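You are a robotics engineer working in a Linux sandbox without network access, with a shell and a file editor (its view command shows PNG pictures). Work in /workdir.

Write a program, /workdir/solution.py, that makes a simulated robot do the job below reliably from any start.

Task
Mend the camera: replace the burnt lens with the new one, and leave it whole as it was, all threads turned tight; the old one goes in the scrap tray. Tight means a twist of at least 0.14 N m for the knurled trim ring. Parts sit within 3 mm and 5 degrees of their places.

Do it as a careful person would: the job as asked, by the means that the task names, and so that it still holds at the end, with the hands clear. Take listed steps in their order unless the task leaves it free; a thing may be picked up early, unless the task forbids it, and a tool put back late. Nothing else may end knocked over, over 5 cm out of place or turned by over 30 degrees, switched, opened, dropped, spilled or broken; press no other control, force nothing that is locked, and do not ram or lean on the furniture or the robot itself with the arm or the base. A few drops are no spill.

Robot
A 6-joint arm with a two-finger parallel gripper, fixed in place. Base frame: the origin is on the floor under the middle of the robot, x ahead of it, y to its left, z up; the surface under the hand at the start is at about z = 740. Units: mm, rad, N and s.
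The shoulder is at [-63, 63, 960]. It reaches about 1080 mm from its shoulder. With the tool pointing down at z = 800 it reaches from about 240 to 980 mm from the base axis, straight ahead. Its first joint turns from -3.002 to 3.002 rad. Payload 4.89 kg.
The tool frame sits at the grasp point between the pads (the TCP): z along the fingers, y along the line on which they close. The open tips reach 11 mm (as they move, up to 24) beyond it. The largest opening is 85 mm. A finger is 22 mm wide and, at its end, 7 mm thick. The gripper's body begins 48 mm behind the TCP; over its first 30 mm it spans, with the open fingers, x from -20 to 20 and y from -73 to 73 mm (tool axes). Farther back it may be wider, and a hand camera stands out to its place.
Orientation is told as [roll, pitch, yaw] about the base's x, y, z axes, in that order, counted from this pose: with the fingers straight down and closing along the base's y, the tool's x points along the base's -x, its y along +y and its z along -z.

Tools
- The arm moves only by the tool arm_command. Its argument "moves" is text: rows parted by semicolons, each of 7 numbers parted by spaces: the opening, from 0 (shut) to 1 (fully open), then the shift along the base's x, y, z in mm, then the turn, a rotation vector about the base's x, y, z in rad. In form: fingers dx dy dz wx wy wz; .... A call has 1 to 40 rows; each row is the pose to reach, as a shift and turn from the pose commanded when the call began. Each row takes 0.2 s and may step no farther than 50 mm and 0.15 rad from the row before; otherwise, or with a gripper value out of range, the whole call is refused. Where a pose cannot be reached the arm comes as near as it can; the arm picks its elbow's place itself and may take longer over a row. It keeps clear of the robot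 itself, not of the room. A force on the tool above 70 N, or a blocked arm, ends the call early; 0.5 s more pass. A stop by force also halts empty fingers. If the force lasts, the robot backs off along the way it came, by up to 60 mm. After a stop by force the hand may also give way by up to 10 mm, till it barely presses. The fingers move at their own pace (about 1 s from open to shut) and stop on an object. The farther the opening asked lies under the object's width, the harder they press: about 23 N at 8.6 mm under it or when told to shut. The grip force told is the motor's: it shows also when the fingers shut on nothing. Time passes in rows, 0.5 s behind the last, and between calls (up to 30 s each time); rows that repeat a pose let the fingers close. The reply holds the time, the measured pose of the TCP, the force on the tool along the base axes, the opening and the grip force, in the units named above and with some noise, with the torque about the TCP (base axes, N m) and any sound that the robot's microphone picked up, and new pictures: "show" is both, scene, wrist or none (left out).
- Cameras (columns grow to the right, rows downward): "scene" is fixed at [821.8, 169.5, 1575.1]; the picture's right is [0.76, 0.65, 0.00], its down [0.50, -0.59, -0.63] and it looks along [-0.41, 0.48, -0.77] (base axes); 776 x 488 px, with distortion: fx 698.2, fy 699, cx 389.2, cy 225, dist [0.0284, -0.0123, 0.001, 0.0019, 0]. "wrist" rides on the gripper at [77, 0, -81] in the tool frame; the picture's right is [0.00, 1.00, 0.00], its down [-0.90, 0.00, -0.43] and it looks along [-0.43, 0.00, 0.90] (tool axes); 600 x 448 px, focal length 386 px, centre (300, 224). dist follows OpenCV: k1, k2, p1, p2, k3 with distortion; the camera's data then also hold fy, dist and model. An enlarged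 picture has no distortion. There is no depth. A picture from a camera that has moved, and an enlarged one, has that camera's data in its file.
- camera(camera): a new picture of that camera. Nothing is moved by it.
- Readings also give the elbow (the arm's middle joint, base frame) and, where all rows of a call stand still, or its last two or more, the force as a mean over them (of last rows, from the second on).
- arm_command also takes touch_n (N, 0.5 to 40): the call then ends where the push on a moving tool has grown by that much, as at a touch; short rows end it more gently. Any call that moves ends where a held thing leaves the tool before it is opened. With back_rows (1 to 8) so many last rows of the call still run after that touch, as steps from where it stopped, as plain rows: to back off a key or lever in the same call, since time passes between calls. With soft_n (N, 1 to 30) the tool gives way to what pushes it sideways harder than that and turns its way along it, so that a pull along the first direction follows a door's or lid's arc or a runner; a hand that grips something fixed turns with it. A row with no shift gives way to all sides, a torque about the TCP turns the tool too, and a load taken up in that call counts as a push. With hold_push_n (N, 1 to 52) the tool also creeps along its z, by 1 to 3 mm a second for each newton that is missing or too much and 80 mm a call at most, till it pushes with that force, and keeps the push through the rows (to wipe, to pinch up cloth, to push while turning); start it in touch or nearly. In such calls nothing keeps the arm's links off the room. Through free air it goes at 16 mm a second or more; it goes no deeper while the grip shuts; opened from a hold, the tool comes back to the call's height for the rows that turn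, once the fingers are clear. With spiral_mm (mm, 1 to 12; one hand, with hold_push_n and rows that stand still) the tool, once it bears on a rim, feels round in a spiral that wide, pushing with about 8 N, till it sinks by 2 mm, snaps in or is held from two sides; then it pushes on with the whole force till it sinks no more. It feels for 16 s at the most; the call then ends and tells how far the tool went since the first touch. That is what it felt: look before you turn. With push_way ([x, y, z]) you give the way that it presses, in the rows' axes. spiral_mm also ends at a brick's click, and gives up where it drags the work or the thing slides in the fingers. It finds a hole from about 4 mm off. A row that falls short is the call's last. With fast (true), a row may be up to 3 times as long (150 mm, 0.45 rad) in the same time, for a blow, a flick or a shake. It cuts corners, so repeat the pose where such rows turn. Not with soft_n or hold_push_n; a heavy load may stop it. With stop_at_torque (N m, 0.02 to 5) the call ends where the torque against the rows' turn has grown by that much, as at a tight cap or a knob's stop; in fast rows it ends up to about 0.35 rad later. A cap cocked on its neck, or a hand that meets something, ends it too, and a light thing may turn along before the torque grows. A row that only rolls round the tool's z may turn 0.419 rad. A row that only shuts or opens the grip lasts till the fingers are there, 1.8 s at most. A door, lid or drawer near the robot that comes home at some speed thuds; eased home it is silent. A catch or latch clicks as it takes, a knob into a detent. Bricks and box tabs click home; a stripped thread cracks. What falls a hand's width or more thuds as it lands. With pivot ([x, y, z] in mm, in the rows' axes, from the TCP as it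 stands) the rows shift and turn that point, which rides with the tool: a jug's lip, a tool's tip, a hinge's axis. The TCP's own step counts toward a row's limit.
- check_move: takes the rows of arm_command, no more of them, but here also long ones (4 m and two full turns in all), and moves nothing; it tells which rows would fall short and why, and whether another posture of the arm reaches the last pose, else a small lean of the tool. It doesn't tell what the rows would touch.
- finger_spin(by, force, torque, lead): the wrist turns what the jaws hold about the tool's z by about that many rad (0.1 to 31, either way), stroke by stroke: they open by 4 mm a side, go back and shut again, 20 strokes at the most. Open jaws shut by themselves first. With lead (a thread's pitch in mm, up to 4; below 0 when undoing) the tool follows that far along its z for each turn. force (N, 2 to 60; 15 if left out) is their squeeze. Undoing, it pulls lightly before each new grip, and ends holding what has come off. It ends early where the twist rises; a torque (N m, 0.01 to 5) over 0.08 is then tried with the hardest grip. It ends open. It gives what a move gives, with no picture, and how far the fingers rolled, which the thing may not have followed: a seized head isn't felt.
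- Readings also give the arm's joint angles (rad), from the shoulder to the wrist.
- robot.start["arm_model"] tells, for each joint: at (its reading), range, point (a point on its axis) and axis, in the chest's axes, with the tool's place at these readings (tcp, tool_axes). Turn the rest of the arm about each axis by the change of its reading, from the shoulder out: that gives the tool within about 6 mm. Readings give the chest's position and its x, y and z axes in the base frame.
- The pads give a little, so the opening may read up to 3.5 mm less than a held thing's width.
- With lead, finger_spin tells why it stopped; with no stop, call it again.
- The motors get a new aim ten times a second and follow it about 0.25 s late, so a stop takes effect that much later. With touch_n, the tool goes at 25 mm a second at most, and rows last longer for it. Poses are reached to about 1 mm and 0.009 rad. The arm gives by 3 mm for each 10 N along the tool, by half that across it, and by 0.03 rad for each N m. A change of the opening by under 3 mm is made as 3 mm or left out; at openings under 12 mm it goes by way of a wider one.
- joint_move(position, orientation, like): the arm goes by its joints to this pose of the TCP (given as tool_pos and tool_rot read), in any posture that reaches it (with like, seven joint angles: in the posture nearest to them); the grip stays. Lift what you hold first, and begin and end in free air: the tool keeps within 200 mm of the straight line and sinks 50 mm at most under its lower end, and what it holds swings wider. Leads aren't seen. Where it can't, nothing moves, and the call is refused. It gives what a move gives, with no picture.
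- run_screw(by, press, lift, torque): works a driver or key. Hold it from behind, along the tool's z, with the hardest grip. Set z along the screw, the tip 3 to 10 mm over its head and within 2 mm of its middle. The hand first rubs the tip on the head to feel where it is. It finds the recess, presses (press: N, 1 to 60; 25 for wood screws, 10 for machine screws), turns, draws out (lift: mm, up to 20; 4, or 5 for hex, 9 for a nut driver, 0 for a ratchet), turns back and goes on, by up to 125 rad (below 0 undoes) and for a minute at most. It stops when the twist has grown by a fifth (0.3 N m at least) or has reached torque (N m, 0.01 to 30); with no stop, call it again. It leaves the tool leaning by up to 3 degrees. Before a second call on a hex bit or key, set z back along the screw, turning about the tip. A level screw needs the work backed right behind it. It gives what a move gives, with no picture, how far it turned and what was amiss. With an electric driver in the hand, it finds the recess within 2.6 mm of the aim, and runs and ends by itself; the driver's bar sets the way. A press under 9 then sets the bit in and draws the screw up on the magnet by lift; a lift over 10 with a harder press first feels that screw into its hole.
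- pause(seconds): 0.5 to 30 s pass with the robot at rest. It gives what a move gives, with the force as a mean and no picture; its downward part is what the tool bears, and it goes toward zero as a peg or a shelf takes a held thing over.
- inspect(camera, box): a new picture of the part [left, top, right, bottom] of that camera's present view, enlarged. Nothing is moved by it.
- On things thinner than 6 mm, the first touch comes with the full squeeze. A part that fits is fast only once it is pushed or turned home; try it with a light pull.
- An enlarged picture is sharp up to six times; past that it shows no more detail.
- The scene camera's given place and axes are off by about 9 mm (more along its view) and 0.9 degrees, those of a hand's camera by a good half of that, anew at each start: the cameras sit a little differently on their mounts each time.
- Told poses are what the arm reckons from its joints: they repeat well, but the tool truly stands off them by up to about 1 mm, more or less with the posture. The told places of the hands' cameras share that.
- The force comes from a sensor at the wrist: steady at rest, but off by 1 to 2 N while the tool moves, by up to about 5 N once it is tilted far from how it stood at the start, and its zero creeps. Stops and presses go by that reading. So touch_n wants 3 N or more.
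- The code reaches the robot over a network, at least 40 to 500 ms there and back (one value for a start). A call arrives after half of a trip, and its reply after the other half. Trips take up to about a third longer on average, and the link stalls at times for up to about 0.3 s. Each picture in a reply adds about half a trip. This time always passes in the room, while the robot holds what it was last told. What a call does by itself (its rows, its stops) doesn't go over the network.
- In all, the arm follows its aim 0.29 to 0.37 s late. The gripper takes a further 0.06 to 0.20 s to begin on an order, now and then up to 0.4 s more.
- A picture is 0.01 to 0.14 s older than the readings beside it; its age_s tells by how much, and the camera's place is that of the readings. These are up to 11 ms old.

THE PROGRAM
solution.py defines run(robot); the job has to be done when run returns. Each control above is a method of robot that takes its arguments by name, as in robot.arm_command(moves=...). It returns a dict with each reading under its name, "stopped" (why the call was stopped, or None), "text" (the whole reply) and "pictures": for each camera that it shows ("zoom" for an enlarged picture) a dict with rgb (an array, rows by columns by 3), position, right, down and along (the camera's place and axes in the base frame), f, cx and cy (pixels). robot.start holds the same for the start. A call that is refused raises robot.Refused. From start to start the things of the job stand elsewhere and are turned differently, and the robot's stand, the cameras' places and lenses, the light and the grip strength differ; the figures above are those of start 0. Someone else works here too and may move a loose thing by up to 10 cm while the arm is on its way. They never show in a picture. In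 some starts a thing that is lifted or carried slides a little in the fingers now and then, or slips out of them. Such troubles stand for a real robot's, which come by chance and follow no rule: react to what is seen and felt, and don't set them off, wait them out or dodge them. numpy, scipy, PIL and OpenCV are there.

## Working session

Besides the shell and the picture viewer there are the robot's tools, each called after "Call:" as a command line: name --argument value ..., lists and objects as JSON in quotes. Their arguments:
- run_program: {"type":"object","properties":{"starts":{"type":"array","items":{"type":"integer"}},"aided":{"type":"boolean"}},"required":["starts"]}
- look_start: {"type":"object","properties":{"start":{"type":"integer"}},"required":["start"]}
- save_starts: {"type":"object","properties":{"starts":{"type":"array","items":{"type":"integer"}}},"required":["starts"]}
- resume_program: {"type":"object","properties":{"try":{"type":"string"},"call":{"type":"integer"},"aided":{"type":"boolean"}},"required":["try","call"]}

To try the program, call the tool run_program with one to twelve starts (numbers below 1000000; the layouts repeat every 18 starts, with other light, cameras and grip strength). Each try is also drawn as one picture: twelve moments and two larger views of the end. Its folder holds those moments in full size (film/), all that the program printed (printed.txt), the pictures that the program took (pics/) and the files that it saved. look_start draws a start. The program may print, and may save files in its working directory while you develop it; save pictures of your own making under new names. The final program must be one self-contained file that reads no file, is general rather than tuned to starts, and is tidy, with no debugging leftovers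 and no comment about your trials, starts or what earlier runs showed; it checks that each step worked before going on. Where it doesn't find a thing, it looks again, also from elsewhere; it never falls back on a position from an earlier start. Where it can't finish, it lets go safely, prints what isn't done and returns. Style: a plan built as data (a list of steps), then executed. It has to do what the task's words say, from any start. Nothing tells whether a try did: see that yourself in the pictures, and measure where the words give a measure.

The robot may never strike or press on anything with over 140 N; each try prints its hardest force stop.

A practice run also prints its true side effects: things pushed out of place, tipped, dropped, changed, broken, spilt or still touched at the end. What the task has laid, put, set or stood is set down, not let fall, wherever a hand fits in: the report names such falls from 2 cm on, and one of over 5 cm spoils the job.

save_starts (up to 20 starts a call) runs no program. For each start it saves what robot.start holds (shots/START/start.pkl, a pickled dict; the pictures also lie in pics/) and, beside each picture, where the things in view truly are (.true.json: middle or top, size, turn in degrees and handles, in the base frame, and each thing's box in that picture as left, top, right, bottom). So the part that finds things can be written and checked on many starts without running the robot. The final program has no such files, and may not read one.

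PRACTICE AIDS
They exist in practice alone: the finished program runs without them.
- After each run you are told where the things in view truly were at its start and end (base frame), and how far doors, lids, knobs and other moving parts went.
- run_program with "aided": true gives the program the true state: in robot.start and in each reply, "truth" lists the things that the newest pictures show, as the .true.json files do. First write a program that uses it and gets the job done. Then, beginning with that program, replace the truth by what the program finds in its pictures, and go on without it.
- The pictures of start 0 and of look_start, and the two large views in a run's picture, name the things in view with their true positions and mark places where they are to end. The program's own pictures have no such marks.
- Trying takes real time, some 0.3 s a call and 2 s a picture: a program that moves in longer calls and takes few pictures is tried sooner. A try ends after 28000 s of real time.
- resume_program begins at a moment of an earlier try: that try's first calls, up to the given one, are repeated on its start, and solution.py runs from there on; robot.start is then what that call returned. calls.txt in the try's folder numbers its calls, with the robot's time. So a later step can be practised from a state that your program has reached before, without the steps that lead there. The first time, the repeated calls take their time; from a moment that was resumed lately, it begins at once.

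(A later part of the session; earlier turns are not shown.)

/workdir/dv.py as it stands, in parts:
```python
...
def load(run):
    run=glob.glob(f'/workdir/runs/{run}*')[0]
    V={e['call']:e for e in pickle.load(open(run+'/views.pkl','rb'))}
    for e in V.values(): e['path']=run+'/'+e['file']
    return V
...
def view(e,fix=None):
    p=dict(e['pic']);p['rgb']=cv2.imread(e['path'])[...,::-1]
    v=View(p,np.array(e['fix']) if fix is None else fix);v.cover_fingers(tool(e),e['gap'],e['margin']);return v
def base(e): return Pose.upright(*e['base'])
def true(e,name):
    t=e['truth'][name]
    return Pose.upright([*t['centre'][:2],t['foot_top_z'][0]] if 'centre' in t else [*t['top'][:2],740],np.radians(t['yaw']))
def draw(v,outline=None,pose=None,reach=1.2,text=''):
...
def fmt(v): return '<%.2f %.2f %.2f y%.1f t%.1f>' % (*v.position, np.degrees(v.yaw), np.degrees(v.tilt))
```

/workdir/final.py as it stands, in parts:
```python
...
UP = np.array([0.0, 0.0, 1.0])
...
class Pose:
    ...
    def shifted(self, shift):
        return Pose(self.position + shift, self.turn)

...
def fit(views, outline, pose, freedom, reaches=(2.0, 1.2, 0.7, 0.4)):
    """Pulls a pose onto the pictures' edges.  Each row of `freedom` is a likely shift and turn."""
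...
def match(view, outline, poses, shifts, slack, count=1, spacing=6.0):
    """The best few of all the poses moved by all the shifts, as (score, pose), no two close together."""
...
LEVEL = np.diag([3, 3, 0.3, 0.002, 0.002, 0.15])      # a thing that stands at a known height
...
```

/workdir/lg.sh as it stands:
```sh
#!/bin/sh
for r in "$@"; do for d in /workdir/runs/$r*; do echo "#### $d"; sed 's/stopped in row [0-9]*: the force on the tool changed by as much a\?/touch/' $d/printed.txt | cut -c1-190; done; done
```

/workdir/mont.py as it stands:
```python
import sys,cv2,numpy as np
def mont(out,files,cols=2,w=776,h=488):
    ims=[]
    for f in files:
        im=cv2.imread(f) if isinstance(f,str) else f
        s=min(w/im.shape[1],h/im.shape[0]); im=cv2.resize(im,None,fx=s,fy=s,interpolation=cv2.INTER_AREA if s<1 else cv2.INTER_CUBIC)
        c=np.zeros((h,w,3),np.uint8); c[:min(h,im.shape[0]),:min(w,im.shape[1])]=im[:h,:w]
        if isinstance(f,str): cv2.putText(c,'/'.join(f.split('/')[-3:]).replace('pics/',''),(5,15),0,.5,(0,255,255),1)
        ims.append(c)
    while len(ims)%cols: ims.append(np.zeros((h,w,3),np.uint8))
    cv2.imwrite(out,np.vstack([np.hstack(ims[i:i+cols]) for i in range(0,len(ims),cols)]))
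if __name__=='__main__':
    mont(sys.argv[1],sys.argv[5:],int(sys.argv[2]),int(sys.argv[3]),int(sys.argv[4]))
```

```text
truly, at the start (base frame, mm): new lens middle [448.0, 565.0, 752.0], turned -166.0 degrees; lamp ring middle [610.0, 660.0, 776.0], turned 0.0 degrees; clear dome middle [610.0, 660.0, 792.0], turned 0.0 degrees; knurled trim ring middle [610.0, 660.0, 774.0], turned 0.0 degrees; burnt lens middle [610.0, 660.0, 778.0], turned 0.0 degrees; wdc scrap top [440.0, 710.0, 744.0], turned 0.0 degrees; keypad case middle [80.0, 650.0, 750.0], turned 0.0 degrees; switch plate middle [260.0, 670.0, 756.0], turned 0.0 degrees; keypad board middle [260.0, 590.0, 764.0], turned 0.0 degrees; plate holder middle [260.0, 670.0, 747.0], turned 0.0 degrees; volume knob middle [260.0, 745.0, 753.0], turned 0.0 degrees; leaflet middle [80.0, 949.0, 873.0], turned 0.0 degrees
truly, at the end (base frame, mm): new lens middle [610.0, 660.0, 778.0], turned 180.0 degrees; lamp ring middle [610.0, 659.0, 776.0], turned 0.0 degrees; clear dome middle [610.0, 659.0, 792.0], turned 0.0 degrees; knurled trim ring middle [610.0, 660.0, 774.0], turned -1.0 degrees; burnt lens middle [440.0, 710.0, 756.0], turned 0.0 degrees; wdc scrap top [440.0, 710.0, 744.0], turned 0.0 degrees; scrap tray middle [440.0, 710.0, 753.0], turned 0.0 degrees; switch plate middle [260.0, 670.0, 756.0], turned 0.0 degrees; plate holder middle [260.0, 670.0, 747.0], turned 0.0 degrees; camera parts holder middle [795.0, 680.0, 743.0], turned 0.0 degrees; leaflet middle [597.0, 937.0, 873.0], turned -4.0 degrees
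t 740.0 yaw 0.0 tilt 0
   grip@179 lamp ring [-0.53 0.37 23.55] pitch 0.0 roll -0.3 q [0.92, 0.92] gap 36.7 <696.5 501.3 754.7 y-14 t0.0>  TRUE [697.0, 501.0] foot 755.0 yaw 0.0 tilt 0
   grip@182 lamp ring [-0.63 0.46 23.55] pitch 0.0 roll -0.3 q [0.83, 0.85] gap 36.7 <610.1 659.5 799.8 y-15 t0.4>  TRUE [610.0, 660.0] foot 800.0 yaw 0.0 tilt 0
   check_mounted@195 lamp ring <609.9 659.3 772.0 y-15 t0.0> q [0.62, 0.62]  TRUE [610.0, 659.0] foot 772.0 yaw 0.0 tilt 0
== put the dome back @195 t=418 cpu=27
   examine@200 dome <517.7 494.5 739.9 y-0 t0.0> q [0.66]  TRUE [518.0, 495.0] foot 740.0 yaw 0.0 tilt 0
   grip@206 dome [-0.22 -0.01 28.43] pitch 0.2 roll 0.1 q [0.7, 0.65] gap 45.7 <517.5 494.4 754.1 y-0 t0.0>  TRUE [518.0, 495.0] foot 754.0 yaw 0.0 tilt 0
   grip@209 dome [-0.24 -0.06 28.43] pitch 0.2 roll 0.1 q [0.48, 0.52] gap 45.7 <609.3 659.0 799.3 y-0 t0.4>  TRUE [610.0, 659.0] foot 799.0 yaw 0.0 tilt 0
   stop@215 stopped in row 6: touch [609.3, 658.8, 800.1] [-1.1, 0.1, 2.4] 45.7
   check_mounted@218 dome <609.1 659.0 771.9 y-0 t0.0> q [0.48, 0.47]  TRUE [610.0, 659.0] foot 772.0 yaw 0.0 tilt 0
== put the trim ring back @218 t=462 cpu=27
   examine@223 trim ring <609.9 534.3 739.9 y-157 t0.0> q [0.91]  TRUE [611.0, 535.0] foot 740.0 yaw 0.0 tilt 0
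   grip@232 trim ring [0.82 0.24 21.01] pitch -0.1 roll 0.0 q [0.88, 0.88] gap 58.7 <610.1 534.0 754.2 y-157 t0.0>  TRUE [611.0, 534.0] foot 754.0 yaw 0.0 tilt 0
   grip@235 trim ring [0.53 0.17 21.01] pitch -0.1 roll 0.0 q [0.93, 0.94] gap 58.7 <610.1 660.3 824.1 y-157 t0.1>  TRUE [611.0, 660.0] foot 824.0 yaw 0.0 tilt 0
   stop@244 stopped in row 5: touch [610.2, 659.8, 790.6] [-1.4, -0.1, 1.0] 58.7
   check_mounted@247 trim ring <609.6 659.5 769.3 y-158 t0.2> q [0.87, 0.87]  TRUE [610.0, 660.0] foot 770.0 yaw 0.0 tilt 0
== turn the trim ring tight @247 t=515 cpu=29
   spin {'by': 20, 'force': 20, 'lead': 1.5, 'torque': 0.35} the twist at the wrist rose to the torque asked for [610.6, 660.1, 787.9] [0.009, -0.009, 0.47] 12.689 74.2
   check_mounted@260 trim ring <609.5 659.4 766.7 y-158 t0.1> q [0.84, 0.84]  TRUE [610.0, 660.0] foot 767.0 yaw -1.0 tilt 0
== see that the burnt lens is still in the tray @260 t=597 cpu=29
   examine@265 scrap tray <440.4 710.3 739.3 y0 t0.1> q [0.76]  TRUE [440.0, 710.0] foot 0 yaw 0.0 tilt None
   examine@266 burnt lens <439.8 709.6 744.3 y0 t0.1> q [0.64, 0.91]  TRUE [440.0, 710.0] foot 744.0 yaw 0.0 tilt 0
== take the hand away @266 t=603 cpu=31
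The camera is mended.

start 13: the program ran to its end; ended at 539 s after 284 calls; force stops 0; side effects: none; picture: runs/021_start13/film.png
truly, at the start (base frame, mm): new lens middle [479.0, 511.0, 752.0], turned -144.0 degrees; lamp ring middle [610.0, 660.0, 776.0], turned 0.0 degrees; clear dome middle [610.0, 660.0, 792.0], turned 0.0 degrees; knurled trim ring middle [610.0, 660.0, 774.0], turned 0.0 degrees; burnt lens middle [610.0, 660.0, 778.0], turned 0.0 degrees; wdc scrap top [443.0, 630.0, 744.0], turned 88.0 degrees; keypad case middle [80.0, 650.0, 750.0], turned 0.0 degrees; keypad board middle [260.0, 590.0, 764.0], turned 0.0 degrees; switch plate middle [260.0, 670.0, 756.0], turned 0.0 degrees; plate holder middle [260.0, 670.0, 747.0], turned 0.0 degrees
truly, at the end (base frame, mm): new lens middle [610.0, 660.0, 778.0], turned -180.0 degrees; lamp ring middle [611.0, 660.0, 776.0], turned 0.0 degrees; clear dome middle [611.0, 660.0, 792.0], turned 0.0 degrees; knurled trim ring middle [610.0, 660.0, 774.0], turned -1.0 degrees; burnt lens middle [443.0, 630.0, 756.0], turned 15.0 degrees; wdc scrap top [443.0, 630.0, 744.0], turned 88.0 degrees; scrap tray middle [443.0, 630.0, 753.0], turned 88.0 degrees; keypad board middle [260.0, 590.0, 764.0], turned 0.0 degrees; switch plate middle [260.0, 670.0, 756.0], turned 0.0 degrees; plate holder middle [260.0, 670.0, 747.0], turned 0.0 degrees; volume knob middle [260.0, 745.0, 753.0], turned 0.0 degrees; camera parts holder middle [795.0, 680.0, 743.0], turned 0.0 degrees; leaflet middle [701.0, 927.0, 873.0], turned -2.0 degrees
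foot 740.0 yaw 0.0 tilt 0
   grip@195 lamp ring [0.11 0.40 24.48] pitch 0.0 roll -0.0 q [0.92, 0.93] gap 36.8 <553.2 458.6 755.1 y-14 t0.0>  TRUE [553.0, 459.0] foot 755.0 yaw 1.0 tilt 0
   grip@198 lamp ring [0.14 -0.05 24.48] pitch 0.0 roll -0.0 q [0.82, 0.82] gap 36.8 <610.5 660.2 799.9 y-15 t0.3>  TRUE [610.0, 660.0] foot 800.0 yaw 0.0 tilt 0
   check_mounted@211 lamp ring <610.5 660.3 772.2 y-15 t0.0> q [0.68, 0.68]  TRUE [611.0, 660.0] foot 772.0 yaw 0.0 tilt 0
== put the dome back @211 t=373 cpu=27
   examine@216 dome <696.9 486.0 740.0 y-0 t0.0> q [0.74]  TRUE [697.0, 486.0] foot 740.0 yaw 0.0 tilt 0
   grip@226 dome [0.45 -0.18 27.96] pitch 0.1 roll 0.2 q [0.76, 0.76] gap 45.5 <696.4 485.9 754.6 y-0 t0.1>  TRUE [697.0, 486.0] foot 754.0 yaw 0.0 tilt 0
   grip@229 dome [0.06 0.00 27.96] pitch 0.1 roll 0.2 q [0.47, 0.53] gap 45.5 <610.5 660.3 798.6 y-0 t0.1>  TRUE [610.0, 660.0] foot 799.0 yaw 0.0 tilt 0
   stop@234 stopped in row 7: touch [610.5, 660.5, 800.1] [-0.2, -0.1, -0.4] 45.5
   check_mounted@237 dome <610.2 660.4 772.2 y-0 t0.0> q [0.4, 0.33]  TRUE [611.0, 661.0] foot 772.0 yaw 0.0 tilt 0
== put the trim ring back @237 t=411 cpu=28
   examine@241 trim ring <610.5 533.7 740.0 y-158 t0.0> q [0.9]  TRUE [610.0, 534.0] foot 740.0 yaw 0.0 tilt 0
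   grip@246 trim ring [0.17 0.21 21.27] pitch 0.1 roll 0.1 q [0.88, 0.89] gap 58.9 <610.4 533.8 754.1 y-158 t0.0>  TRUE [610.0, 534.0] foot 754.0 yaw 0.0 tilt 0
   grip@249 trim ring [0.19 -0.21 21.27] pitch 0.1 roll 0.1 q [0.89, 0.89] gap 58.9 <610.4 659.4 824.5 y-158 t0.1>  TRUE [610.0, 660.0] foot 824.0 yaw 0.0 tilt 0
   stop@261 stopped in row 5: touch [609.9, 660.2, 792.9] [0.8, -0.3, 0.1] 58.9
   check_mounted@264 trim ring <610.2 659.9 769.7 y-158 t0.0> q [0.87, 0.87]  TRUE [610.0, 660.0] foot 770.0 yaw 0.0 tilt 0
== turn the trim ring tight @264 t=453 cpu=30
   spin {'by': 20, 'force': 20, 'lead': 1.5, 'torque': 0.35} the twist at the wrist rose to the torque asked for [610.5, 660.1, 789.7] [0.0, 0.002, 0.457] 12.706 74.1
   check_mounted@276 trim ring <610.0 659.6 767.0 y-159 t0.2> q [0.86, 0.85]  TRUE [610.0, 660.0] foot 767.0 yaw -1.0 tilt 0
== see that the burnt lens is still in the tray @276 t=531 cpu=30
   examine@281 scrap tray <444.2 630.5 739.4 y87 t0.0> q [0.89]  TRUE [443.0, 630.0] foot 0 yaw 88.0 tilt None
   examine@282 burnt lens <443.7 630.2 744.2 y15 t0.2> q [0.66, 0.91]  TRUE [443.0, 630.0] foot 744.0 yaw 15.0 tilt 0
== take the hand away @282 t=536 cpu=32
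The camera is mended.

start 15: the program ran to its end; ended at 558 s after 265 calls; force stops 0; side effects: none; picture: runs/021_start15/film.png
truly, at the start (base frame, mm): new lens middle [517.0, 519.0, 752.0], turned 6.0 degrees; lamp ring middle [610.0, 660.0, 776.0], turned 0.0 degrees; clear dome middle [610.0, 660.0, 792.0], turned 0.0 degrees; knurled trim ring middle [610.0, 660.0, 774.0], turned 0.0 degrees; burnt lens middle [610.0, 660.0, 778.0], turned 0.0 degrees; wdc scrap top [468.0, 677.0, 744.0], turned -88.0 degrees; keypad board middle [260.0, 590.0, 764.0], turned 0.0 degrees; scrap tray middle [468.0, 677.0, 753.0], turned -88.0 degrees; switch plate middle [260.0, 670.0, 756.0], turned 0.0 degrees; plate holder middle [260.0, 670.0, 747.0], turned 0.0 degrees
truly, at the end (base frame, mm): new lens middle [610.0, 660.0, 778.0], turned 0.0 degrees; lamp ring middle [610.0, 660.0, 776.0], turned 0.0 degrees; clear dome middle [610.0, 659.0, 792.0], turned -1.0 degrees; knurled trim ring middle [610.0, 660.0, 774.0], turned -2.0 degrees; burnt lens middle [469.0, 677.0, 756.0], turned 0.0 degrees; wdc scrap top [468.0, 677.0, 744.0], turned -88.0 degrees; scrap tray middle [468.0, 677.0, 753.0], turned -88.0 degrees; keypad board middle [260.0, 590.0, 764.0], turned 0.0 degrees; switch plate middle [260.0, 670.0, 756.0], turned 0.0 degrees; plate holder middle [260.0, 670.0, 747.0], turned 0.0 degrees; volume knob middle [260.0, 745.0, 753.0], turned 0.0 degrees; camera parts holder middle [795.0, 680.0, 743.0], turned 0.0 degrees
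6.0 tilt 0
   grip@182 lamp ring [-0.45 -0.18 23.65] pitch 0.0 roll -0.2 q [0.93, 0.93] gap 36.8 <435.9 543.4 755.4 y1 t0.0>  TRUE [436.0, 543.0] foot 755.0 yaw 16.0 tilt 0
   grip@185 lamp ring [-0.53 -0.58 23.65] pitch 0.0 roll -0.2 q [0.83, 0.83] gap 36.8 <610.6 660.0 800.4 y-15 t0.1>  TRUE [610.0, 660.0] foot 800.0 yaw 0.0 tilt 0
   check_mounted@194 lamp ring <610.0 659.4 772.4 y-15 t0.0> q [0.69, 0.69]  TRUE [610.0, 660.0] foot 772.0 yaw 0.0 tilt 0
== put the dome back @194 t=384 cpu=29
   examine@199 dome <659.4 441.3 740.2 y-0 t0.0> q [0.73]  TRUE [659.0, 441.0] foot 740.0 yaw -1.0 tilt 0
   grip@206 dome [0.09 -0.24 27.81] pitch -0.1 roll -0.1 q [0.79, 0.79] gap 45.2 <660.0 441.0 755.0 y-0 t0.0>  TRUE [660.0, 441.0] foot 755.0 yaw -1.0 tilt 0
   grip@209 dome [0.44 -0.44 27.81] pitch -0.1 roll -0.1 q [0.53, 0.53] gap 45.2 <609.8 659.5 799.3 y-0 t0.0>  TRUE [610.0, 660.0] foot 799.0 yaw -1.0 tilt 0
   stop@214 stopped in row 7: touch [610.2, 659.9, 800.0] [0.0, 0.0, 1.0] 45.2
   check_mounted@217 dome <609.9 659.4 772.3 y-0 t0.0> q [0.53, 0.54]  TRUE [610.0, 660.0] foot 772.0 yaw -1.0 tilt 0
== put the trim ring back @217 t=424 cpu=30
   examine@222 trim ring <617.1 533.5 740.5 y-139 t0.0> q [0.92]  TRUE [617.0, 534.0] foot 740.0 yaw 0.0 tilt 0
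   grip@227 trim ring [0.72 -0.18 20.42] pitch -0.1 roll -0.1 q [0.86, 0.88] gap 58.9 <617.2 533.2 755.6 y-139 t0.0>  TRUE [617.0, 534.0] foot 755.0 yaw 0.0 tilt 0
   grip@230 trim ring [0.97 -0.62 20.42] pitch -0.1 roll -0.1 q [0.9, 0.9] gap 58.9 <610.2 659.6 824.5 y-140 t0.4>  TRUE [610.0, 660.0] foot 824.0 yaw 0.0 tilt 0
   stop@242 stopped in row 4: touch [610.2, 660.8, 794.9] [-0.4, 0.3, 0.5] 58.9
   check_mounted@245 trim ring <610.4 659.6 769.9 y-140 t0.1> q [0.84, 0.84]  TRUE [610.0, 660.0] foot 770.0 yaw 0.0 tilt 0
== turn the trim ring tight @245 t=469 cpu=32
   spin {'by': 20, 'force': 20, 'lead': 1.5, 'torque': 0.35} the twist at the wrist rose to the torque asked for [610.6, 660.1, 788.5] [0.005, -0.007, 0.503] 12.689 73.7
   check_mounted@257 trim ring <610.1 659.7 767.1 y-141 t0.1> q [0.79, 0.79]  TRUE [610.0, 660.0] foot 767.0 yaw -2.0 tilt 0
== see that the burnt lens is still in the tray @257 t=548 cpu=32
   examine@262 scrap tray <468.6 677.2 740.0 y92 t0.1> q [0.79]  TRUE [468.0, 677.0] foot 0 yaw -88.0 tilt None
   examine@263 burnt lens <468.9 677.2 744.7 y0 t0.2> q [0.63, 0.91]  TRUE [469.0, 677.0] foot 744.0 yaw 0.0 tilt 0
== take the hand away @263 t=553 cpu=34
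The camera is mended.

start 16: the program ran to its end; ended at 653 s after 316 calls; force stops 0; side effects: none; picture: runs/021_start16/film.png
truly, at the start (base frame, mm): new lens middle [728.0, 528.0, 752.0], turned -138.0 degrees; lamp ring middle [660.0, 660.0, 776.0], turned 0.0 degrees; clear dome middle [660.0, 660.0, 792.0], turned 0.0 degrees; knurled trim ring middle [660.0, 660.0, 774.0], turned 0.0 degrees; burnt lens middle [660.0, 660.0, 778.0], turned 0.0 degrees; wdc scrap top [503.0, 694.0, 744.0], turned -62.0 degrees; keypad board middle [310.0, 590.0, 764.0], turned 0.0 degrees; scrap tray middle [503.0, 694.0, 753.0], turned -62.0 degrees; switch plate middle [310.0, 670.0, 756.0], turned 0.0 degrees; plate holder middle [310.0, 670.0, 747.0], turned 0.0 degrees; volume knob middle [310.0, 745.0, 753.0], turned 0.0 degrees
truly, at the end (base frame, mm): new lens middle [660.0, 660.0, 778.0], turned -180.0 degrees; lamp ring middle [660.0, 660.0, 776.0], turned 3.0 degrees; clear dome middle [660.0, 660.0, 792.0], turned 0.0 degrees; knurled trim ring middle [660.0, 660.0, 774.0], turned 0.0 degrees; burnt lens middle [506.0, 695.0, 756.0], turned 0.0 degrees; wdc scrap top [503.0, 694.0, 744.0], turned -62.0 degrees; scrap tray middle [503.0, 694.0, 753.0], turned -62.0 degrees; keypad board middle [310.0, 590.0, 764.0], turned 0.0 degrees; switch plate middle [310.0, 670.0, 756.0], turned 0.0 degrees; plate holder middle [310.0, 670.0, 747.0], turned 0.0 degrees; volume knob middle [310.0, 745.0, 753.0], turned 0.0 degrees; camera parts holder middle [845.0, 680.0, 743.0], turned 0.0 degrees; leaflet middle [662.0, 934.0, 873.0], turned 1.0 degrees
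782.5 y0 t0.0>  TRUE [661.0, 661.0] foot 783.0 yaw 0.0 tilt 0
   stop@227 stopped in row 4: touch [660.6, 660.9, 808.1] [-0.2, -0.6, 0.6] 45.1
   grip@229 dome [0.57 0.27 28.81] pitch -0.2 roll -0.1 q [0.42, 0.47] gap 45.1 <659.9 660.9 783.0 y0 t0.0>  TRUE [660.0, 661.0] foot 783.0 yaw 0.0 tilt 0
   stop@236 stopped in row 4: touch [661.4, 662.3, 808.4] [0.3, -1.1, 0.5] 45.1
   grip@238 dome [0.55 0.10 28.81] pitch -0.2 roll -0.1 q [0.5, 0.51] gap 45.1 <661.0 662.2 783.9 y0 t0.0>  TRUE [661.0, 662.0] foot 784.0 yaw 0.0 tilt 0
   stop@245 stopped in row 4: touch [660.7, 661.7, 808.3] [-0.1, -0.6, 0.2] 45.1
   grip@247 dome [0.78 0.26 28.81] pitch -0.2 roll -0.1 q [0.44, 0.48] gap 45.1 <660.0 661.5 783.4 y0 t0.0>  TRUE [660.0, 661.0] foot 783.0 yaw 0.0 tilt 0
   stop@250 stopped in row 4: touch [661.3, 661.4, 808.0] [0.4, -0.4, 0.3] 45.1
   grip@252 dome [0.71 0.53 29.58] pitch -1.6 roll 0.0 q [0.29, 0.43] gap 45.1 <660.7 661.5 782.7 y0 t1.4>  TRUE [661.0, 661.0] foot 782.0 yaw 0.0 tilt 2
   check_mounted@263 dome <659.6 660.1 772.2 y0 t0.0> q [0.5, 0.51]  TRUE [660.0, 660.0] foot 772.0 yaw 0.0 tilt 0
== put the trim ring back @263 t=506 cpu=31
   examine@268 trim ring <624.7 534.5 740.2 y-157 t0.0> q [0.93]  TRUE [625.0, 534.0] foot 740.0 yaw 0.0 tilt 0
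   grip@277 trim ring [0.47 0.25 20.84] pitch -0.2 roll 0.1 q [0.91, 0.91] gap 58.8 <624.2 534.7 754.7 y-157 t0.1>  TRUE [624.0, 534.0] foot 754.0 yaw 0.0 tilt 0
   grip@280 trim ring [0.50 0.13 20.84] pitch -0.2 roll 0.1 q [0.83, 0.84] gap 58.8 <660.7 660.8 824.5 y-157 t0.0>  TRUE [661.0, 661.0] foot 825.0 yaw 0.0 tilt 0
   stop@293 stopped in row 6: touch [661.1, 660.3, 790.7] [-0.1, -1.1, -0.8] 58.8
   check_mounted@296 trim ring <659.9 660.1 770.0 y-157 t0.2> q [0.79, 0.79]  TRUE [660.0, 660.0] foot 770.0 yaw 1.0 tilt 0
== turn the trim ring tight @296 t=562 cpu=33
   spin {'by': 20, 'force': 20, 'lead': 1.5, 'torque': 0.35} the twist at the wrist rose to the torque asked for [660.2, 659.7, 788.5] [-0.002, -0.011, 0.18] 12.898 73.3
   check_mounted@308 trim ring <659.8 660.2 766.9 y-158 t0.3> q [0.77, 0.79]  TRUE [660.0, 660.0] foot 767.0 yaw 0.0 tilt 0
== see that the burnt lens is still in the tray @308 t=642 cpu=33
   examine@313 scrap tray <502.6 694.2 740.6 y118 t0.0> q [0.76]  TRUE [503.0, 694.0] foot 0 yaw -62.0 tilt None
   examine@314 burnt lens <505.8 696.0 744.8 y0 t0.3> q [0.63, 0.91]  TRUE [506.0, 695.0] foot 744.0 yaw 0.0 tilt 0
== take the hand away @314 t=648 cpu=35
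The camera is mended.

start 17: the program ran to its end; ended at 572 s after 279 calls; force stops 0; side effects: none; picture: runs/021_start17/film.png
truly, at the start (base frame, mm): new lens middle [353.0, 602.0, 752.0], turned -106.0 degrees; lamp ring middle [510.0, 660.0, 776.0], turned 0.0 degrees; clear dome middle [510.0, 660.0, 792.0], turned 0.0 degrees; knurled trim ring middle [510.0, 660.0, 774.0], turned 0.0 degrees; burnt lens middle [510.0, 660.0, 778.0], turned 0.0 degrees; wdc scrap top [340.0, 710.0, 744.0], turned 0.0 degrees; keypad board middle [160.0, 590.0, 764.0], turned 0.0 degrees; switch plate middle [160.0, 670.0, 756.0], turned 0.0 degrees; keypad case middle [-20.0, 650.0, 750.0], turned 0.0 degrees; plate holder middle [160.0, 670.0, 747.0], turned 0.0 degrees; volume knob middle [160.0, 745.0, 753.0], turned 0.0 degrees; scrap tray middle [340.0, 710.0, 753.0], turned 0.0 degrees
truly, at the end (base frame, mm): new lens middle [511.0, 660.0, 778.0], turned -90.0 degrees; lamp ring middle [511.0, 660.0, 776.0], turned 0.0 degrees; clear dome middle [510.0, 660.0, 792.0], turned -2.0 degrees; knurled trim ring middle [510.0, 660.0, 774.0], turned -6.0 degrees; burnt lens middle [340.0, 712.0, 756.0], turned 0.0 degrees; wdc scrap top [340.0, 710.0, 744.0], turned 0.0 degrees; scrap tray middle [340.0, 710.0, 753.0], turned 0.0 degrees; keypad board middle [160.0, 590.0, 764.0], turned 0.0 degrees; switch plate middle [160.0, 670.0, 756.0], turned 0.0 degrees; plate holder middle [160.0, 670.0, 747.0], turned 0.0 degrees; camera parts holder middle [695.0, 680.0, 743.0], turned 0.0 degrees; volume knob middle [160.0, 745.0, 753.0], turned 0.0 degrees; leaflet middle [531.0, 939.0, 873.0], turned -1.0 degrees
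 0.93] gap 37.1 <596.3 501.2 755.1 y-10 t0.0>  TRUE [596.0, 501.0] foot 755.0 yaw 5.0 tilt 0
   grip@191 lamp ring [0.30 0.30 24.10] pitch -0.1 roll -0.2 q [0.84, 0.85] gap 36.8 <510.5 660.0 800.1 y-12 t0.1>  TRUE [511.0, 660.0] foot 800.0 yaw 3.0 tilt 0
   stop@203 stopped in row 6: touch [511.2, 660.4, 796.6] [-0.2, -0.3, -0.3] 36.8
   check_mounted@206 lamp ring <510.9 660.7 772.4 y-15 t0.0> q [0.68, 0.67]  TRUE [511.0, 660.0] foot 772.0 yaw 0.0 tilt 0
== put the dome back @206 t=397 cpu=28
   examine@211 dome <405.0 523.3 740.1 y-0 t0.0> q [0.75]  TRUE [405.0, 523.0] foot 740.0 yaw 0.0 tilt 0
   grip@217 dome [0.07 -0.03 27.99] pitch -0.3 roll 0.1 q [0.67, 0.69] gap 45.2 <405.2 523.2 754.5 y-0 t0.1>  TRUE [405.0, 523.0] foot 754.0 yaw 0.0 tilt 0
   grip@220 dome [0.97 0.28 26.88] pitch -0.8 roll -0.0 q [0.42, 0.5] gap 45.2 <510.4 659.8 800.2 y-0 t0.8>  TRUE [511.0, 660.0] foot 799.0 yaw -1.0 tilt 0
   stop@230 stopped in row 7: touch [512.0, 661.5, 800.2] [-0.5, -0.1, -0.4] 45.2
   check_mounted@233 dome <511.6 661.4 772.3 y-0 t0.5> q [0.39, 0.26]  TRUE [511.0, 661.0] foot 772.0 yaw -1.0 tilt 0
== put the trim ring back @233 t=440 cpu=28
   examine@238 trim ring <504.4 533.8 740.2 y-141 t0.0> q [0.9]  TRUE [505.0, 534.0] foot 740.0 yaw -1.0 tilt 0
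   grip@243 trim ring [-0.39 0.39 20.85] pitch -0.0 roll -0.0 q [0.87, 0.87] gap 58.3 <504.4 533.9 754.5 y-141 t0.0>  TRUE [504.0, 534.0] foot 754.0 yaw -1.0 tilt 0
   grip@246 trim ring [-0.27 0.42 20.85] pitch -0.0 roll -0.0 q [0.87, 0.87] gap 58.3 <509.9 660.1 824.7 y-140 t0.2>  TRUE [510.0, 660.0] foot 824.0 yaw 0.0 tilt 0
   stop@256 stopped in row 7: touch [510.3, 660.3, 801.7] [-0.5, 0.2, 0.6] 58.0
   check_mounted@259 trim ring <510.1 660.3 770.1 y-146 t0.1> q [0.83, 0.82]  TRUE [510.0, 660.0] foot 770.0 yaw -6.0 tilt 0
== turn the trim ring tight @259 t=483 cpu=30
   spin {'by': 20, 'force': 20, 'lead': 1.5, 'torque': 0.35} the twist at the wrist rose to the torque asked for [509.7, 659.8, 790.0] [-0.005, -0.012, 0.59] 12.671 72.8
   check_mounted@271 trim ring <510.1 660.2 767.0 y-146 t0.1> q [0.85, 0.85]  TRUE [510.0, 660.0] foot 767.0 yaw -6.0 tilt 0
== see that the burnt lens is still in the tray @271 t=563 cpu=30
   examine@276 scrap tray <340.2 710.7 740.5 y-0 t0.0> q [0.77]  TRUE [340.0, 710.0] foot 0 yaw 0.0 tilt None
   examine@277 burnt lens <340.2 712.8 744.6 y0 t0.2> q [0.6, 0.91]  TRUE [340.0, 712.0] foot 744.0 yaw 0.0 tilt 0
== take the hand away @277 t=568 cpu=32
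The camera is mended.

start 1: the program ran to its end; ended at 481 s after 264 calls; force stops 0; side effects: none; picture: runs/021_start1/film.png
truly, at the start (base frame, mm): new lens middle [495.0, 491.0, 752.0], turned -85.0 degrees; lamp ring middle [510.0, 660.0, 776.0], turned 0.0 degrees; clear dome middle [510.0, 660.0, 792.0], turned 0.0 degrees; knurled trim ring middle [510.0, 660.0, 774.0], turned 0.0 degrees; burnt lens middle [510.0, 660.0, 778.0], turned 0.0 degrees; wdc scrap top [340.0, 710.0, 744.0], turned 0.0 degrees; keypad case middle [-20.0, 650.0, 750.0], turned 0.0 degrees; keypad board middle [160.0, 590.0, 764.0], turned 0.0 degrees; switch plate middle [160.0, 670.0, 756.0], turned 0.0 degrees; plate holder middle [160.0, 670.0, 747.0], turned 0.0 degrees; volume knob middle [160.0, 745.0, 753.0], turned 0.0 degrees; leaflet middle [-20.0, 949.0, 873.0], turned 0.0 degrees; scrap tray middle [340.0, 710.0, 753.0], turned 0.0 degrees
truly, at the end (base frame, mm): new lens middle [510.0, 660.0, 778.0], turned -90.0 degrees; lamp ring middle [510.0, 661.0, 776.0], turned 0.0 degrees; clear dome middle [510.0, 661.0, 792.0], turned 0.0 degrees; knurled trim ring middle [408.0, 555.0, 747.0], turned -1.0 degrees; burnt lens middle [339.0, 712.0, 756.0], turned 0.0 degrees; scrap tray middle [340.0, 710.0, 753.0], turned 0.0 degrees; camera parts holder middle [695.0, 680.0, 743.0], turned 0.0 degrees; leaflet middle [573.0, 938.0, 873.0], turned -2.0 degrees; switch plate middle [160.0, 670.0, 756.0], turned 0.0 degrees; keypad board middle [160.0, 590.0, 764.0], turned 0.0 degrees; plate holder middle [160.0, 670.0, 747.0], turned 0.0 degrees
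7 <510.3 661.0 799.3 y-15 t0.0>  TRUE [510.0, 661.0] foot 799.0 yaw 0.0 tilt 0
   stop@193 stopped in row 6: touch [510.6, 661.3, 796.1] [-0.1, 0.0, 0.1] 37.7
   check_mounted@196 lamp ring <510.1 661.6 772.2 y-15 t0.0> q [0.68, 0.67]  TRUE [510.0, 661.0] foot 772.0 yaw 0.0 tilt 0
== put the dome back @196 t=389 cpu=30
   examine@201 dome <597.7 499.0 740.0 y-0 t0.0> q [0.76]  TRUE [598.0, 499.0] foot 740.0 yaw -1.0 tilt 0
   grip@207 dome [0.66 0.15 28.09] pitch -0.2 roll -0.0 q [0.79, 0.8] gap 44.0 <597.4 498.8 754.9 y-0 t0.1>  TRUE [598.0, 499.0] foot 755.0 yaw -1.0 tilt 0
   grip@210 dome [0.41 0.36 28.09] pitch -0.2 roll -0.0 q [0.43, 0.47] gap 44.0 <510.1 661.6 798.8 y0 t0.1>  TRUE [510.0, 661.0] foot 799.0 yaw 0.0 tilt 0
   check_mounted@218 dome <509.8 659.5 774.7 y0 t1.3> q [0.42, 0.3]  TRUE [510.0, 661.0] foot 772.0 yaw 0.0 tilt 0
Trouble: the dome does not sit right
   stock@218 None [510.8 661.8 842.4] 65.1
== put the dome back @219 t=428 cpu=31
   examine@224 dome None q [0.39]  TRUE [510.0, 661.0] foot 772.0 yaw 0.0 tilt 0
   examine@228 dome <509.6 659.8 776.0 y0 t5.5> q [0.43]  TRUE [510.0, 661.0] foot 772.0 yaw 0.0 tilt 0
   examine@232 dome None q [0.39]  TRUE [510.0, 661.0] foot 772.0 yaw 0.0 tilt 0
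   examine@237 dome None q [0.42]  TRUE [510.0, 661.0] foot 772.0 yaw 0.0 tilt 0
   examine@241 dome None q [0.2, 0.25]  TRUE [510.0, 661.0] foot 772.0 yaw 0.0 tilt 0
   examine@242 dome None q [0.14, 0.39]  TRUE [510.0, 661.0] foot 772.0 yaw 0.0 tilt 0
   examine@246 dome None q [0.11, 0.18]  TRUE [510.0, 661.0] foot 772.0 yaw 0.0 tilt 0
   examine@247 dome None q [0.16, 0.28]  TRUE [510.0, 661.0] foot 772.0 yaw 0.0 tilt 0
   examine@248 dome None q [0.2, 0.23]  TRUE [510.0, 661.0] foot 772.0 yaw 0.0 tilt 0
   examine@255 dome <378.0 733.9 786.1 y7 t123.3> q [0.43]  TRUE [510.0, 661.0] foot 772.0 yaw 0.0 tilt 0
Trouble: the dome has fallen over
   stock@256 None [509.4 660.3 910.1] 65.1
== put the dome back @257 t=472 cpu=42
Trouble: the dome has fallen over
   stock@258 None [509.4 660.3 910.1] 65.1
== put the dome back @259 t=474 cpu=42
Trouble: the dome has fallen over
   stock@260 None [509.4 660.3 910.1] 65.1
== put the dome back @261 t=477 cpu=42
Trouble: the dome has fallen over
   stock@262 None [509.4 660.3 910.1] 65.1
== put the dome back @263 t=480 cpu=42
Trouble: the dome has fallen over
Not done: put the dome back; put the trim ring back; turn the trim ring tight; see that the burnt lens is still in the tray; take the hand away
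```

```bash
cd /workdir && for d in runs/021_*; do echo "## $d"; grep -E "Trouble|note@|MOVED" $d/printed.txt | grep -v "MOVED knurled trim ring .* 78[0-9].0\]" | cut -c1-170; python3 - $d <<'E'
import sys,re
last={}
for l in open(sys.argv[1]+'/printed.txt'):
    m=re.match(r'\s+grip@(\d+) (.*?) \[(.*?)\] pitch (\S+) roll (\S+) q (\[.*?\])',l)
    if m:
        p=[float(x) for x in m[3].split()]; nom={'trim ring':20.8,'dome':28.2,'lamp ring':24,'burnt lens':33,'new lens':33}[m[2]]
        if abs(p[0])>1.6 or abs(p[2]-nom)>1.8 or abs(float(m[4]))>2: print('  SLID',l.strip()[:175])
E
done
```

```text
## runs/021_start1
Trouble: the dome does not sit right
Trouble: the dome has fallen over
Trouble: the dome has fallen over
Trouble: the dome has fallen over
Trouble: the dome has fallen over
Trouble: the dome has fallen over
## runs/021_start11
## runs/021_start12
## runs/021_start13
## runs/021_start15
  SLID grip@52 trim ring [1.02 0.23 22.74] pitch -0.2 roll -0.1 q [0.45, 0.9] gap 58.9 <610.5 659.7 790.9 y0 t0.3>  TRUE [610.0, 660.0] foot 790.0 yaw 140.0 tilt 0
  SLID grip@57 trim ring [0.97 -0.26 22.74] pitch -0.2 roll -0.1 q [0.89, 0.88] gap 58.9 <616.0 533.1 823.2 y-139 t0.4>  TRUE [616.0, 534.0] foot 823.0 yaw 0.0 tilt 0
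## runs/021_start16
## runs/021_start17
  SLID grip@56 trim ring [1.04 -0.29 22.68] pitch -0.7 roll -0.6 q [0.43, 0.84] gap 58.3 <510.0 660.3 791.0 y-1 t0.2>  TRUE [510.0, 660.0] foot 791.0 yaw 138.0 tilt 0
  SLID grip@61 trim ring [0.37 0.51 22.68] pitch -0.7 roll -0.6 q [0.87, 0.88] gap 58.3 <503.7 534.6 823.3 y-140 t1.0>  TRUE [504.0, 534.0] foot 823.0 yaw -1.0 tilt 1
## runs/021_start4
  SLID grip@52 trim ring [0.35 0.13 22.70] pitch -0.7 roll -0.5 q [0.43, 0.87] gap 58.9 <610.5 659.6 790.4 y0 t0.2>  TRUE [610.0, 660.0] foot 791.0 yaw 140.0 tilt 0
  SLID grip@57 trim ring [1.18 -0.45 22.70] pitch -0.7 roll -0.5 q [0.83, 0.85] gap 58.9 <615.7 532.1 822.7 y-140 t0.8>  TRUE [616.0, 533.0] foot 823.0 yaw 0.0 tilt 1
## runs/021_start5
## runs/021_start6
## runs/021_start8
## runs/021_start9
```

```bash
cd /workdir && ./lg.sh 021_start16 | sed -n '/measure the empty/,/put the trim ring back/p'; ./lg.sh 020_start7 | sed -n '/unscrew/,/lay the lamp/p'; grep -h "check_mounted.* dome" runs/02[01]_*/printed.txt | cut -c1-150
```

```text
== measure the empty socket @137 t=300 cpu=26
   cal [3.276, -1.312, 2.096, -0.009, -0.008, 0.002] <660.1 660.4 740.0 y-0 t0.0> [0.86 0.79 0.7  0.65 0.84 0.59 0.78 0.89 0.9  0.92]
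== put the new lens in @148 t=323 cpu=27
   examine@153 new lens <728.4 528.1 739.8 y42 t0.0> q [0.88]  TRUE [728.0, 528.0] foot 740.0 yaw -138.0 tilt 0
   grip@162 new lens [0.68 0.53 33.79] pitch -0.2 roll -0.1 q [0.82, 0.84] gap 14.1 <728.4 528.3 754.7 y41 t0.1>  TRUE [728.0, 528.0] foot 755.0 yaw -138.0 tilt 0
   grip@165 new lens [1.52 0.43 33.79] pitch -0.2 roll -0.1 q [0.79, 0.79] gap 14.1 <659.9 660.0 788.8 y1 t0.1>  TRUE [660.0, 660.0] foot 789.0 yaw -179.0 tilt 0
   stop@174 stopped in row 5: touch [661.4, 660.3, 799.2] [0.0, -1.1, -0.3] 14.1
   check_mounted@177 new lens <660.3 661.0 766.0 y-0 t0.0> q [0.76, 0.7]  TRUE [660.0, 660.0] foot 766.0 yaw 180.0 tilt 0
== put the lamp ring back @177 t=369 cpu=28
   examine@181 lamp ring <678.2 456.2 740.0 y15 t0.0> q [0.9]  TRUE [678.0, 456.0] foot 740.0 yaw 0.0 tilt 0
   grip@187 lamp ring [-0.03 0.24 24.38] pitch -0.3 roll -0.0 q [0.91, 0.92] gap 36.8 <677.7 456.6 754.6 y15 t0.0>  TRUE [678.0, 456.0] foot 755.0 yaw 0.0 tilt 0
   grip@190 lamp ring [0.26 0.15 24.38] pitch -0.3 roll -0.0 q [0.84, 0.84] gap 36.8 <660.3 661.5 799.9 y15 t0.1>  TRUE [660.0, 661.0] foot 800.0 yaw 0.0 tilt 0
   stop@196 stopped in row 6: touch [660.7, 660.9, 796.4] [0.3, -0.4, 0.7] 36.8
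   check_mounted@199 lamp ring <660.4 661.3 772.1 y15 t0.0> q [0.71, 0.7]  TRUE [661.0, 661.0] foot 772.0 yaw 0.0 tilt 0
== put the dome back @199 t=408 cpu=29
   examine@204 dome <525.0 549.6 739.9 y0 t0.0> q [0.66]  TRUE [525.0, 549.0] foot 740.0 yaw 0.0 tilt 0
   grip@210 dome [0.81 0.22 28.81] pitch -0.2 roll -0.1 q [0.7, 0.72] gap 45.1 <524.3 549.8 754.4 y0 t0.0>  TRUE [525.0, 550.0] foot 754.0 yaw 0.0 tilt 0
   grip@213 dome [0.65 0.77 28.81] pitch -0.2 roll -0.1 q [0.51, 0.53] gap 45.1 <660.4 661.3 799.4 y0 t0.0>  TRUE [661.0, 661.0] foot 799.0 yaw 0.0 tilt 0
   stop@218 stopped in row 4: touch [661.1, 661.3, 807.3] [0.2, -1.5, -1.0] 45.1
   grip@220 dome [0.46 0.52 28.81] pitch -0.2 roll -0.1 q [0.45, 0.47] gap 45.1 <661.2 661.1 782.5 y0 t0.0>  TRUE [661.0, 661.0] foot 783.0 yaw 0.0 tilt 0
   stop@227 stopped in row 4: touch [660.6, 660.9, 808.1] [-0.2, -0.6, 0.6] 45.1
   grip@229 dome [0.57 0.27 28.81] pitch -0.2 roll -0.1 q [0.42, 0.47] gap 45.1 <659.9 660.9 783.0 y0 t0.0>  TRUE [660.0, 661.0] foot 783.0 yaw 0.0 tilt 0
   stop@236 stopped in row 4: touch [661.4, 662.3, 808.4] [0.3, -1.1, 0.5] 45.1
   grip@238 dome [0.55 0.10 28.81] pitch -0.2 roll -0.1 q [0.5, 0.51] gap 45.1 <661.0 662.2 783.9 y0 t0.0>  TRUE [661.0, 662.0] foot 784.0 yaw 0.0 tilt 0
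   stop@245 stopped in row 4: touch [660.7, 661.7, 808.3] [-0.1, -0.6, 0.2] 45.1
   grip@247 dome [0.78 0.26 28.81] pitch -0.2 roll -0.1 q [0.44, 0.48] gap 45.1 <660.0 661.5 783.4 y0 t0.0>  TRUE [660.0, 661.0] foot 783.0 yaw 0.0 tilt 0
   stop@250 stopped in row 4: touch [661.3, 661.4, 808.0] [0.4, -0.4, 0.3] 45.1
   grip@252 dome [0.71 0.53 29.58] pitch -1.6 roll 0.0 q [0.29, 0.43] gap 45.1 <660.7 661.5 782.7 y0 t1.4>  TRUE [661.0, 661.0] foot 782.0 yaw 0.0 tilt 2
   check_mounted@263 dome <659.6 660.1 772.2 y0 t0.0> q [0.5, 0.51]  TRUE [660.0, 660.0] foot 772.0 yaw 0.0 tilt 0
== put the trim ring back @263 t=506 cpu=31
== unscrew the trim ring @40 t=63 cpu=16
   check_mounted@44 trim ring <510.2 659.8 766.8 y4 t0.1> q [0.85, 0.84]  TRUE [510.0, 660.0] foot 767.0 yaw 0.0 tilt 0
   MOVED knurled trim ring [510.0, 660.0, 774.0] -> [510.0, 660.0, 782.0] 139.0 1 call 50
   spin {'by': -25, 'force': 30, 'lead': -1.5} it has come off its thread and is still held [510.0, 660.1, 796.5] [-0.003, 0.004, -2.935] -15.01 58.5
== lay the trim ring aside @51 t=149 cpu=16
   grip@53 trim ring [0.21 0.01 22.17] pitch 0.2 roll -0.7 q [0.69, 0.85] gap 58.5 <510.2 659.9 791.7 y-0 t0.5>  TRUE [510.0, 660.0] foot 792.0 yaw 139.0 tilt 1
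   spot@57 [501.08, 533.81, 739.96]
   grip@58 trim ring [0.06 -0.31 22.17] pitch 0.2 roll -0.7 q [0.89, 0.89] gap 58.5 <501.7 533.9 823.2 y-140 t0.6>  TRUE [502.0, 534.0] foot 823.0 yaw 0.0 tilt 1
   stop@61 stopped in row 10: touch [500.5, 533.7, 762.2] [0.4, 0.0, 1.0] 58.5
   examine@64 trim ring <501.1 533.4 739.9 y-140 t0.0> q [0.91]  TRUE [501.0, 534.0] foot 740.0 yaw 0.0 tilt 0
== lay the dome aside @64 t=175 cpu=18
   check_mounted@68 dome <510.0 659.7 772.0 y-0 t0.0> q [0.53, 0.52]  TRUE [510.0, 660.0] foot 772.0 yaw 0.0 tilt 0
   grip@75 dome [0.34 -0.42 28.34] pitch 0.0 roll -0.1 q [0.39, 0.42] gap 44.5 <510.2 659.1 785.8 y-0 t0.0>  TRUE [510.0, 659.0] foot 786.0 yaw -1.0 tilt 0
   spot@79 [405.08, 563.81, 739.96]
   grip@80 dome [-0.01 -0.56 28.34] pitch 0.0 roll -0.1 q [0.74, 0.75] gap 44.5 <405.6 563.1 798.8 y-0 t0.0>  TRUE [406.0, 564.0] foot 799.0 yaw -1.0 tilt 0
   stop@83 stopped in row 9: touch [404.8, 564.2, 768.5] [0.2, 0.1, 0.1] 44.5
   examine@86 dome <405.0 564.2 739.9 y-0 t0.0> q [0.64]  TRUE [405.0, 564.0] foot 740.0 yaw -1.0 tilt 0
== lay the lamp ring aside @86 t=212 cpu=19
   check_mounted@67 dome <560.1 759.4 771.8 y-1 t0.0> q [0.53, 0.52]  TRUE [560.0, 760.0] foot 772.0 yaw 0.0 tilt 0
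   check_mounted@264 dome <560.8 758.9 771.8 y-1 t0.0> q [0.47, 0.46]  TRUE [561.0, 760.0] foot 772.0 yaw 0.0 tilt 0
   check_mounted@68 dome <510.0 659.7 772.0 y-0 t0.0> q [0.53, 0.52]  TRUE [510.0, 660.0] foot 772.0 yaw 0.0 tilt 0
   check_mounted@223 dome <511.0 660.7 772.0 y-0 t0.0> q [0.4, 0.39]  TRUE [511.0, 661.0] foot 772.0 yaw -1.0 tilt 0
   check_mounted@69 dome <510.3 660.2 772.0 y-0 t0.0> q [0.61, 0.59]  TRUE [510.0, 660.0] foot 772.0 yaw 0.0 tilt 0
   check_mounted@218 dome <509.8 659.5 774.7 y0 t1.3> q [0.42, 0.3]  TRUE [510.0, 661.0] foot 772.0 yaw 0.0 tilt 0
   check_mounted@70 dome <559.4 660.0 772.1 y-0 t0.0> q [0.56, 0.55]  TRUE [560.0, 660.0] foot 772.0 yaw 0.0 tilt 0
   check_mounted@228 dome <559.8 659.6 772.2 y-0 t0.0> q [0.57, 0.57]  TRUE [560.0, 659.0] foot 772.0 yaw -4.0 tilt 0
   check_mounted@67 dome <609.6 659.5 771.9 y-0 t0.0> q [0.51, 0.5]  TRUE [610.0, 660.0] foot 772.0 yaw 0.0 tilt 0
   check_mounted@218 dome <609.1 659.0 771.9 y-0 t0.0> q [0.48, 0.47]  TRUE [610.0, 659.0] foot 772.0 yaw 0.0 tilt 0
   check_mounted@71 dome <610.0 659.9 772.1 y-0 t0.0> q [0.51, 0.51]  TRUE [610.0, 660.0] foot 772.0 yaw 0.0 tilt 0
   check_mounted@237 dome <610.2 660.4 772.2 y-0 t0.0> q [0.4, 0.33]  TRUE [611.0, 661.0] foot 772.0 yaw 0.0 tilt 0
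   check_mounted@67 dome <610.1 659.4 772.3 y-0 t0.0> q [0.54, 0.55]  TRUE [610.0, 660.0] foot 772.0 yaw 0.0 tilt 0
   check_mounted@217 dome <609.9 659.4 772.3 y-0 t0.0> q [0.53, 0.54]  TRUE [610.0, 660.0] foot 772.0 yaw -1.0 tilt 0
   check_mounted@67 dome <659.7 660.1 772.0 y0 t0.0> q [0.51, 0.53]  TRUE [660.0, 660.0] foot 772.0 yaw 0.0 tilt 0
   check_mounted@263 dome <659.6 660.1 772.2 y0 t0.0> q [0.5, 0.51]  TRUE [660.0, 660.0] foot 772.0 yaw 0.0 tilt 0
   check_mounted@71 dome <510.4 660.4 772.4 y-0 t0.0> q [0.54, 0.54]  TRUE [510.0, 660.0] foot 772.0 yaw 0.0 tilt 0
   check_mounted@233 dome <511.6 661.4 772.3 y-0 t0.5> q [0.39, 0.26]  TRUE [511.0, 661.0] foot 772.0 yaw -1.0 tilt 0
   check_mounted@67 dome <609.7 658.9 771.6 y-0 t0.0> q [0.55, 0.58]  TRUE [610.0, 660.0] foot 772.0 yaw 0.0 tilt 0
   check_mounted@226 dome <609.6 658.9 771.5 y0 t0.0> q [0.55, 0.57]  TRUE [610.0, 660.0] foot 772.0 yaw 0.0 tilt 0
   check_mounted@67 dome <560.1 708.9 770.6 y-0 t0.0> q [0.55, 0.56]  TRUE [560.0, 710.0] foot 772.0 yaw 0.0 tilt 0
   check_mounted@221 dome <560.3 709.9 770.5 y-0 t0.0> q [0.46, 0.41]  TRUE [560.0, 711.0] foot 772.0 yaw -1.0 tilt 0
   check_mounted@68 dome <559.3 660.8 772.7 y0 t0.0> q [0.51, 0.52]  TRUE [560.0, 660.0] foot 772.0 yaw 0.0 tilt 0
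   check_mounted@233 dome <559.3 660.4 774.6 y0 t2.0> q [0.45, 0.34]  TRUE [560.0, 661.0] foot 772.0 yaw 0.0 tilt 0
   check_mounted@68 dome <610.1 660.9 772.2 y0 t0.0> q [0.57, 0.57]  TRUE [610.0, 660.0] foot 772.0 yaw 0.0 tilt 0
   check_mounted@235 dome <610.0 660.3 772.1 y0 t0.0> q [0.55, 0.57]  TRUE [610.0, 660.0] foot 772.0 yaw -4.0 tilt 0
   check_mounted@67 dome <609.2 661.0 771.8 y0 t0.0> q [0.55, 0.57]  TRUE [610.0, 660.0] foot 772.0 yaw 0.0 tilt 0
   check_mounted@232 dome <609.7 661.0 771.8 y0 t0.0> q [0.32, 0.4]  TRUE [611.0, 660.0] foot 772.0 yaw -1.0 tilt 0
```

```bash
cd /workdir && cat > t2.py <<'E'
from dv import *
ims=[]
for r,c in (('021_start1/',218),('021_start1/',69),('021_start17',233),('021_start6',233),('021_start9',232),('021_start13',237)):
    V=load(r.rstrip('/')) if r!='021_start1/' else None
    if V is None:
        run='/workdir/runs/021_start1'
        V={e['call']:e for e in pickle.load(open(run+'/views.pkl','rb'))}
        for e in V.values(): e['path']=run+'/'+e['file']
    e=V[c]; v=view(e); b=base(e)
    p,q=fit([v],dome_outline,b.shifted(32*UP),LEVEL)
    print(r,c,fmt(p),q,fmt(true(e,'clear dome')))
    ims.append(draw(v,dome_outline,p,text=f'{r} {c} {q:.2f}'))
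mont('m.png',ims,3,600,448)
E
python3 t2.py; sed -i "s|run=glob.glob(f'/workdir/runs/{run}\*')\[0\]|run=sorted(glob.glob(f'/workdir/runs/{run}*'),key=len)[0]|" dv.py; grep -n "glob.glob" dv.py
```

```text
021_start1/ 218 <510.18 660.18 772.05 y3.7 t0.0> 0.32319605581222044 <510.00 661.00 772.00 y0.0 t0.0>
021_start1/ 69 <510.30 660.21 772.02 y-1.1 t0.0> 0.5851064647724425 <510.00 660.00 772.00 y0.0 t0.0>
021_start17 233 <510.35 660.36 772.23 y1.2 t0.0> 0.27329760355665195 <511.00 661.00 772.00 y-1.0 t0.0>
021_start6 233 <559.62 660.99 772.68 y2.7 t0.0> 0.3266999298020413 <560.00 661.00 772.00 y0.0 t0.0>
021_start9 232 <609.70 661.03 771.83 y1.5 t0.0> 0.39581617966196897 <611.00 660.00 772.00 y-1.0 t0.0>
021_start13 237 <610.16 660.36 772.18 y-1.9 t0.0> 0.33816720002534373 <611.00 661.00 772.00 y0.0 t0.0>
7:    run=sorted(glob.glob(f'/workdir/runs/{run}*'),key=len)[0]
```

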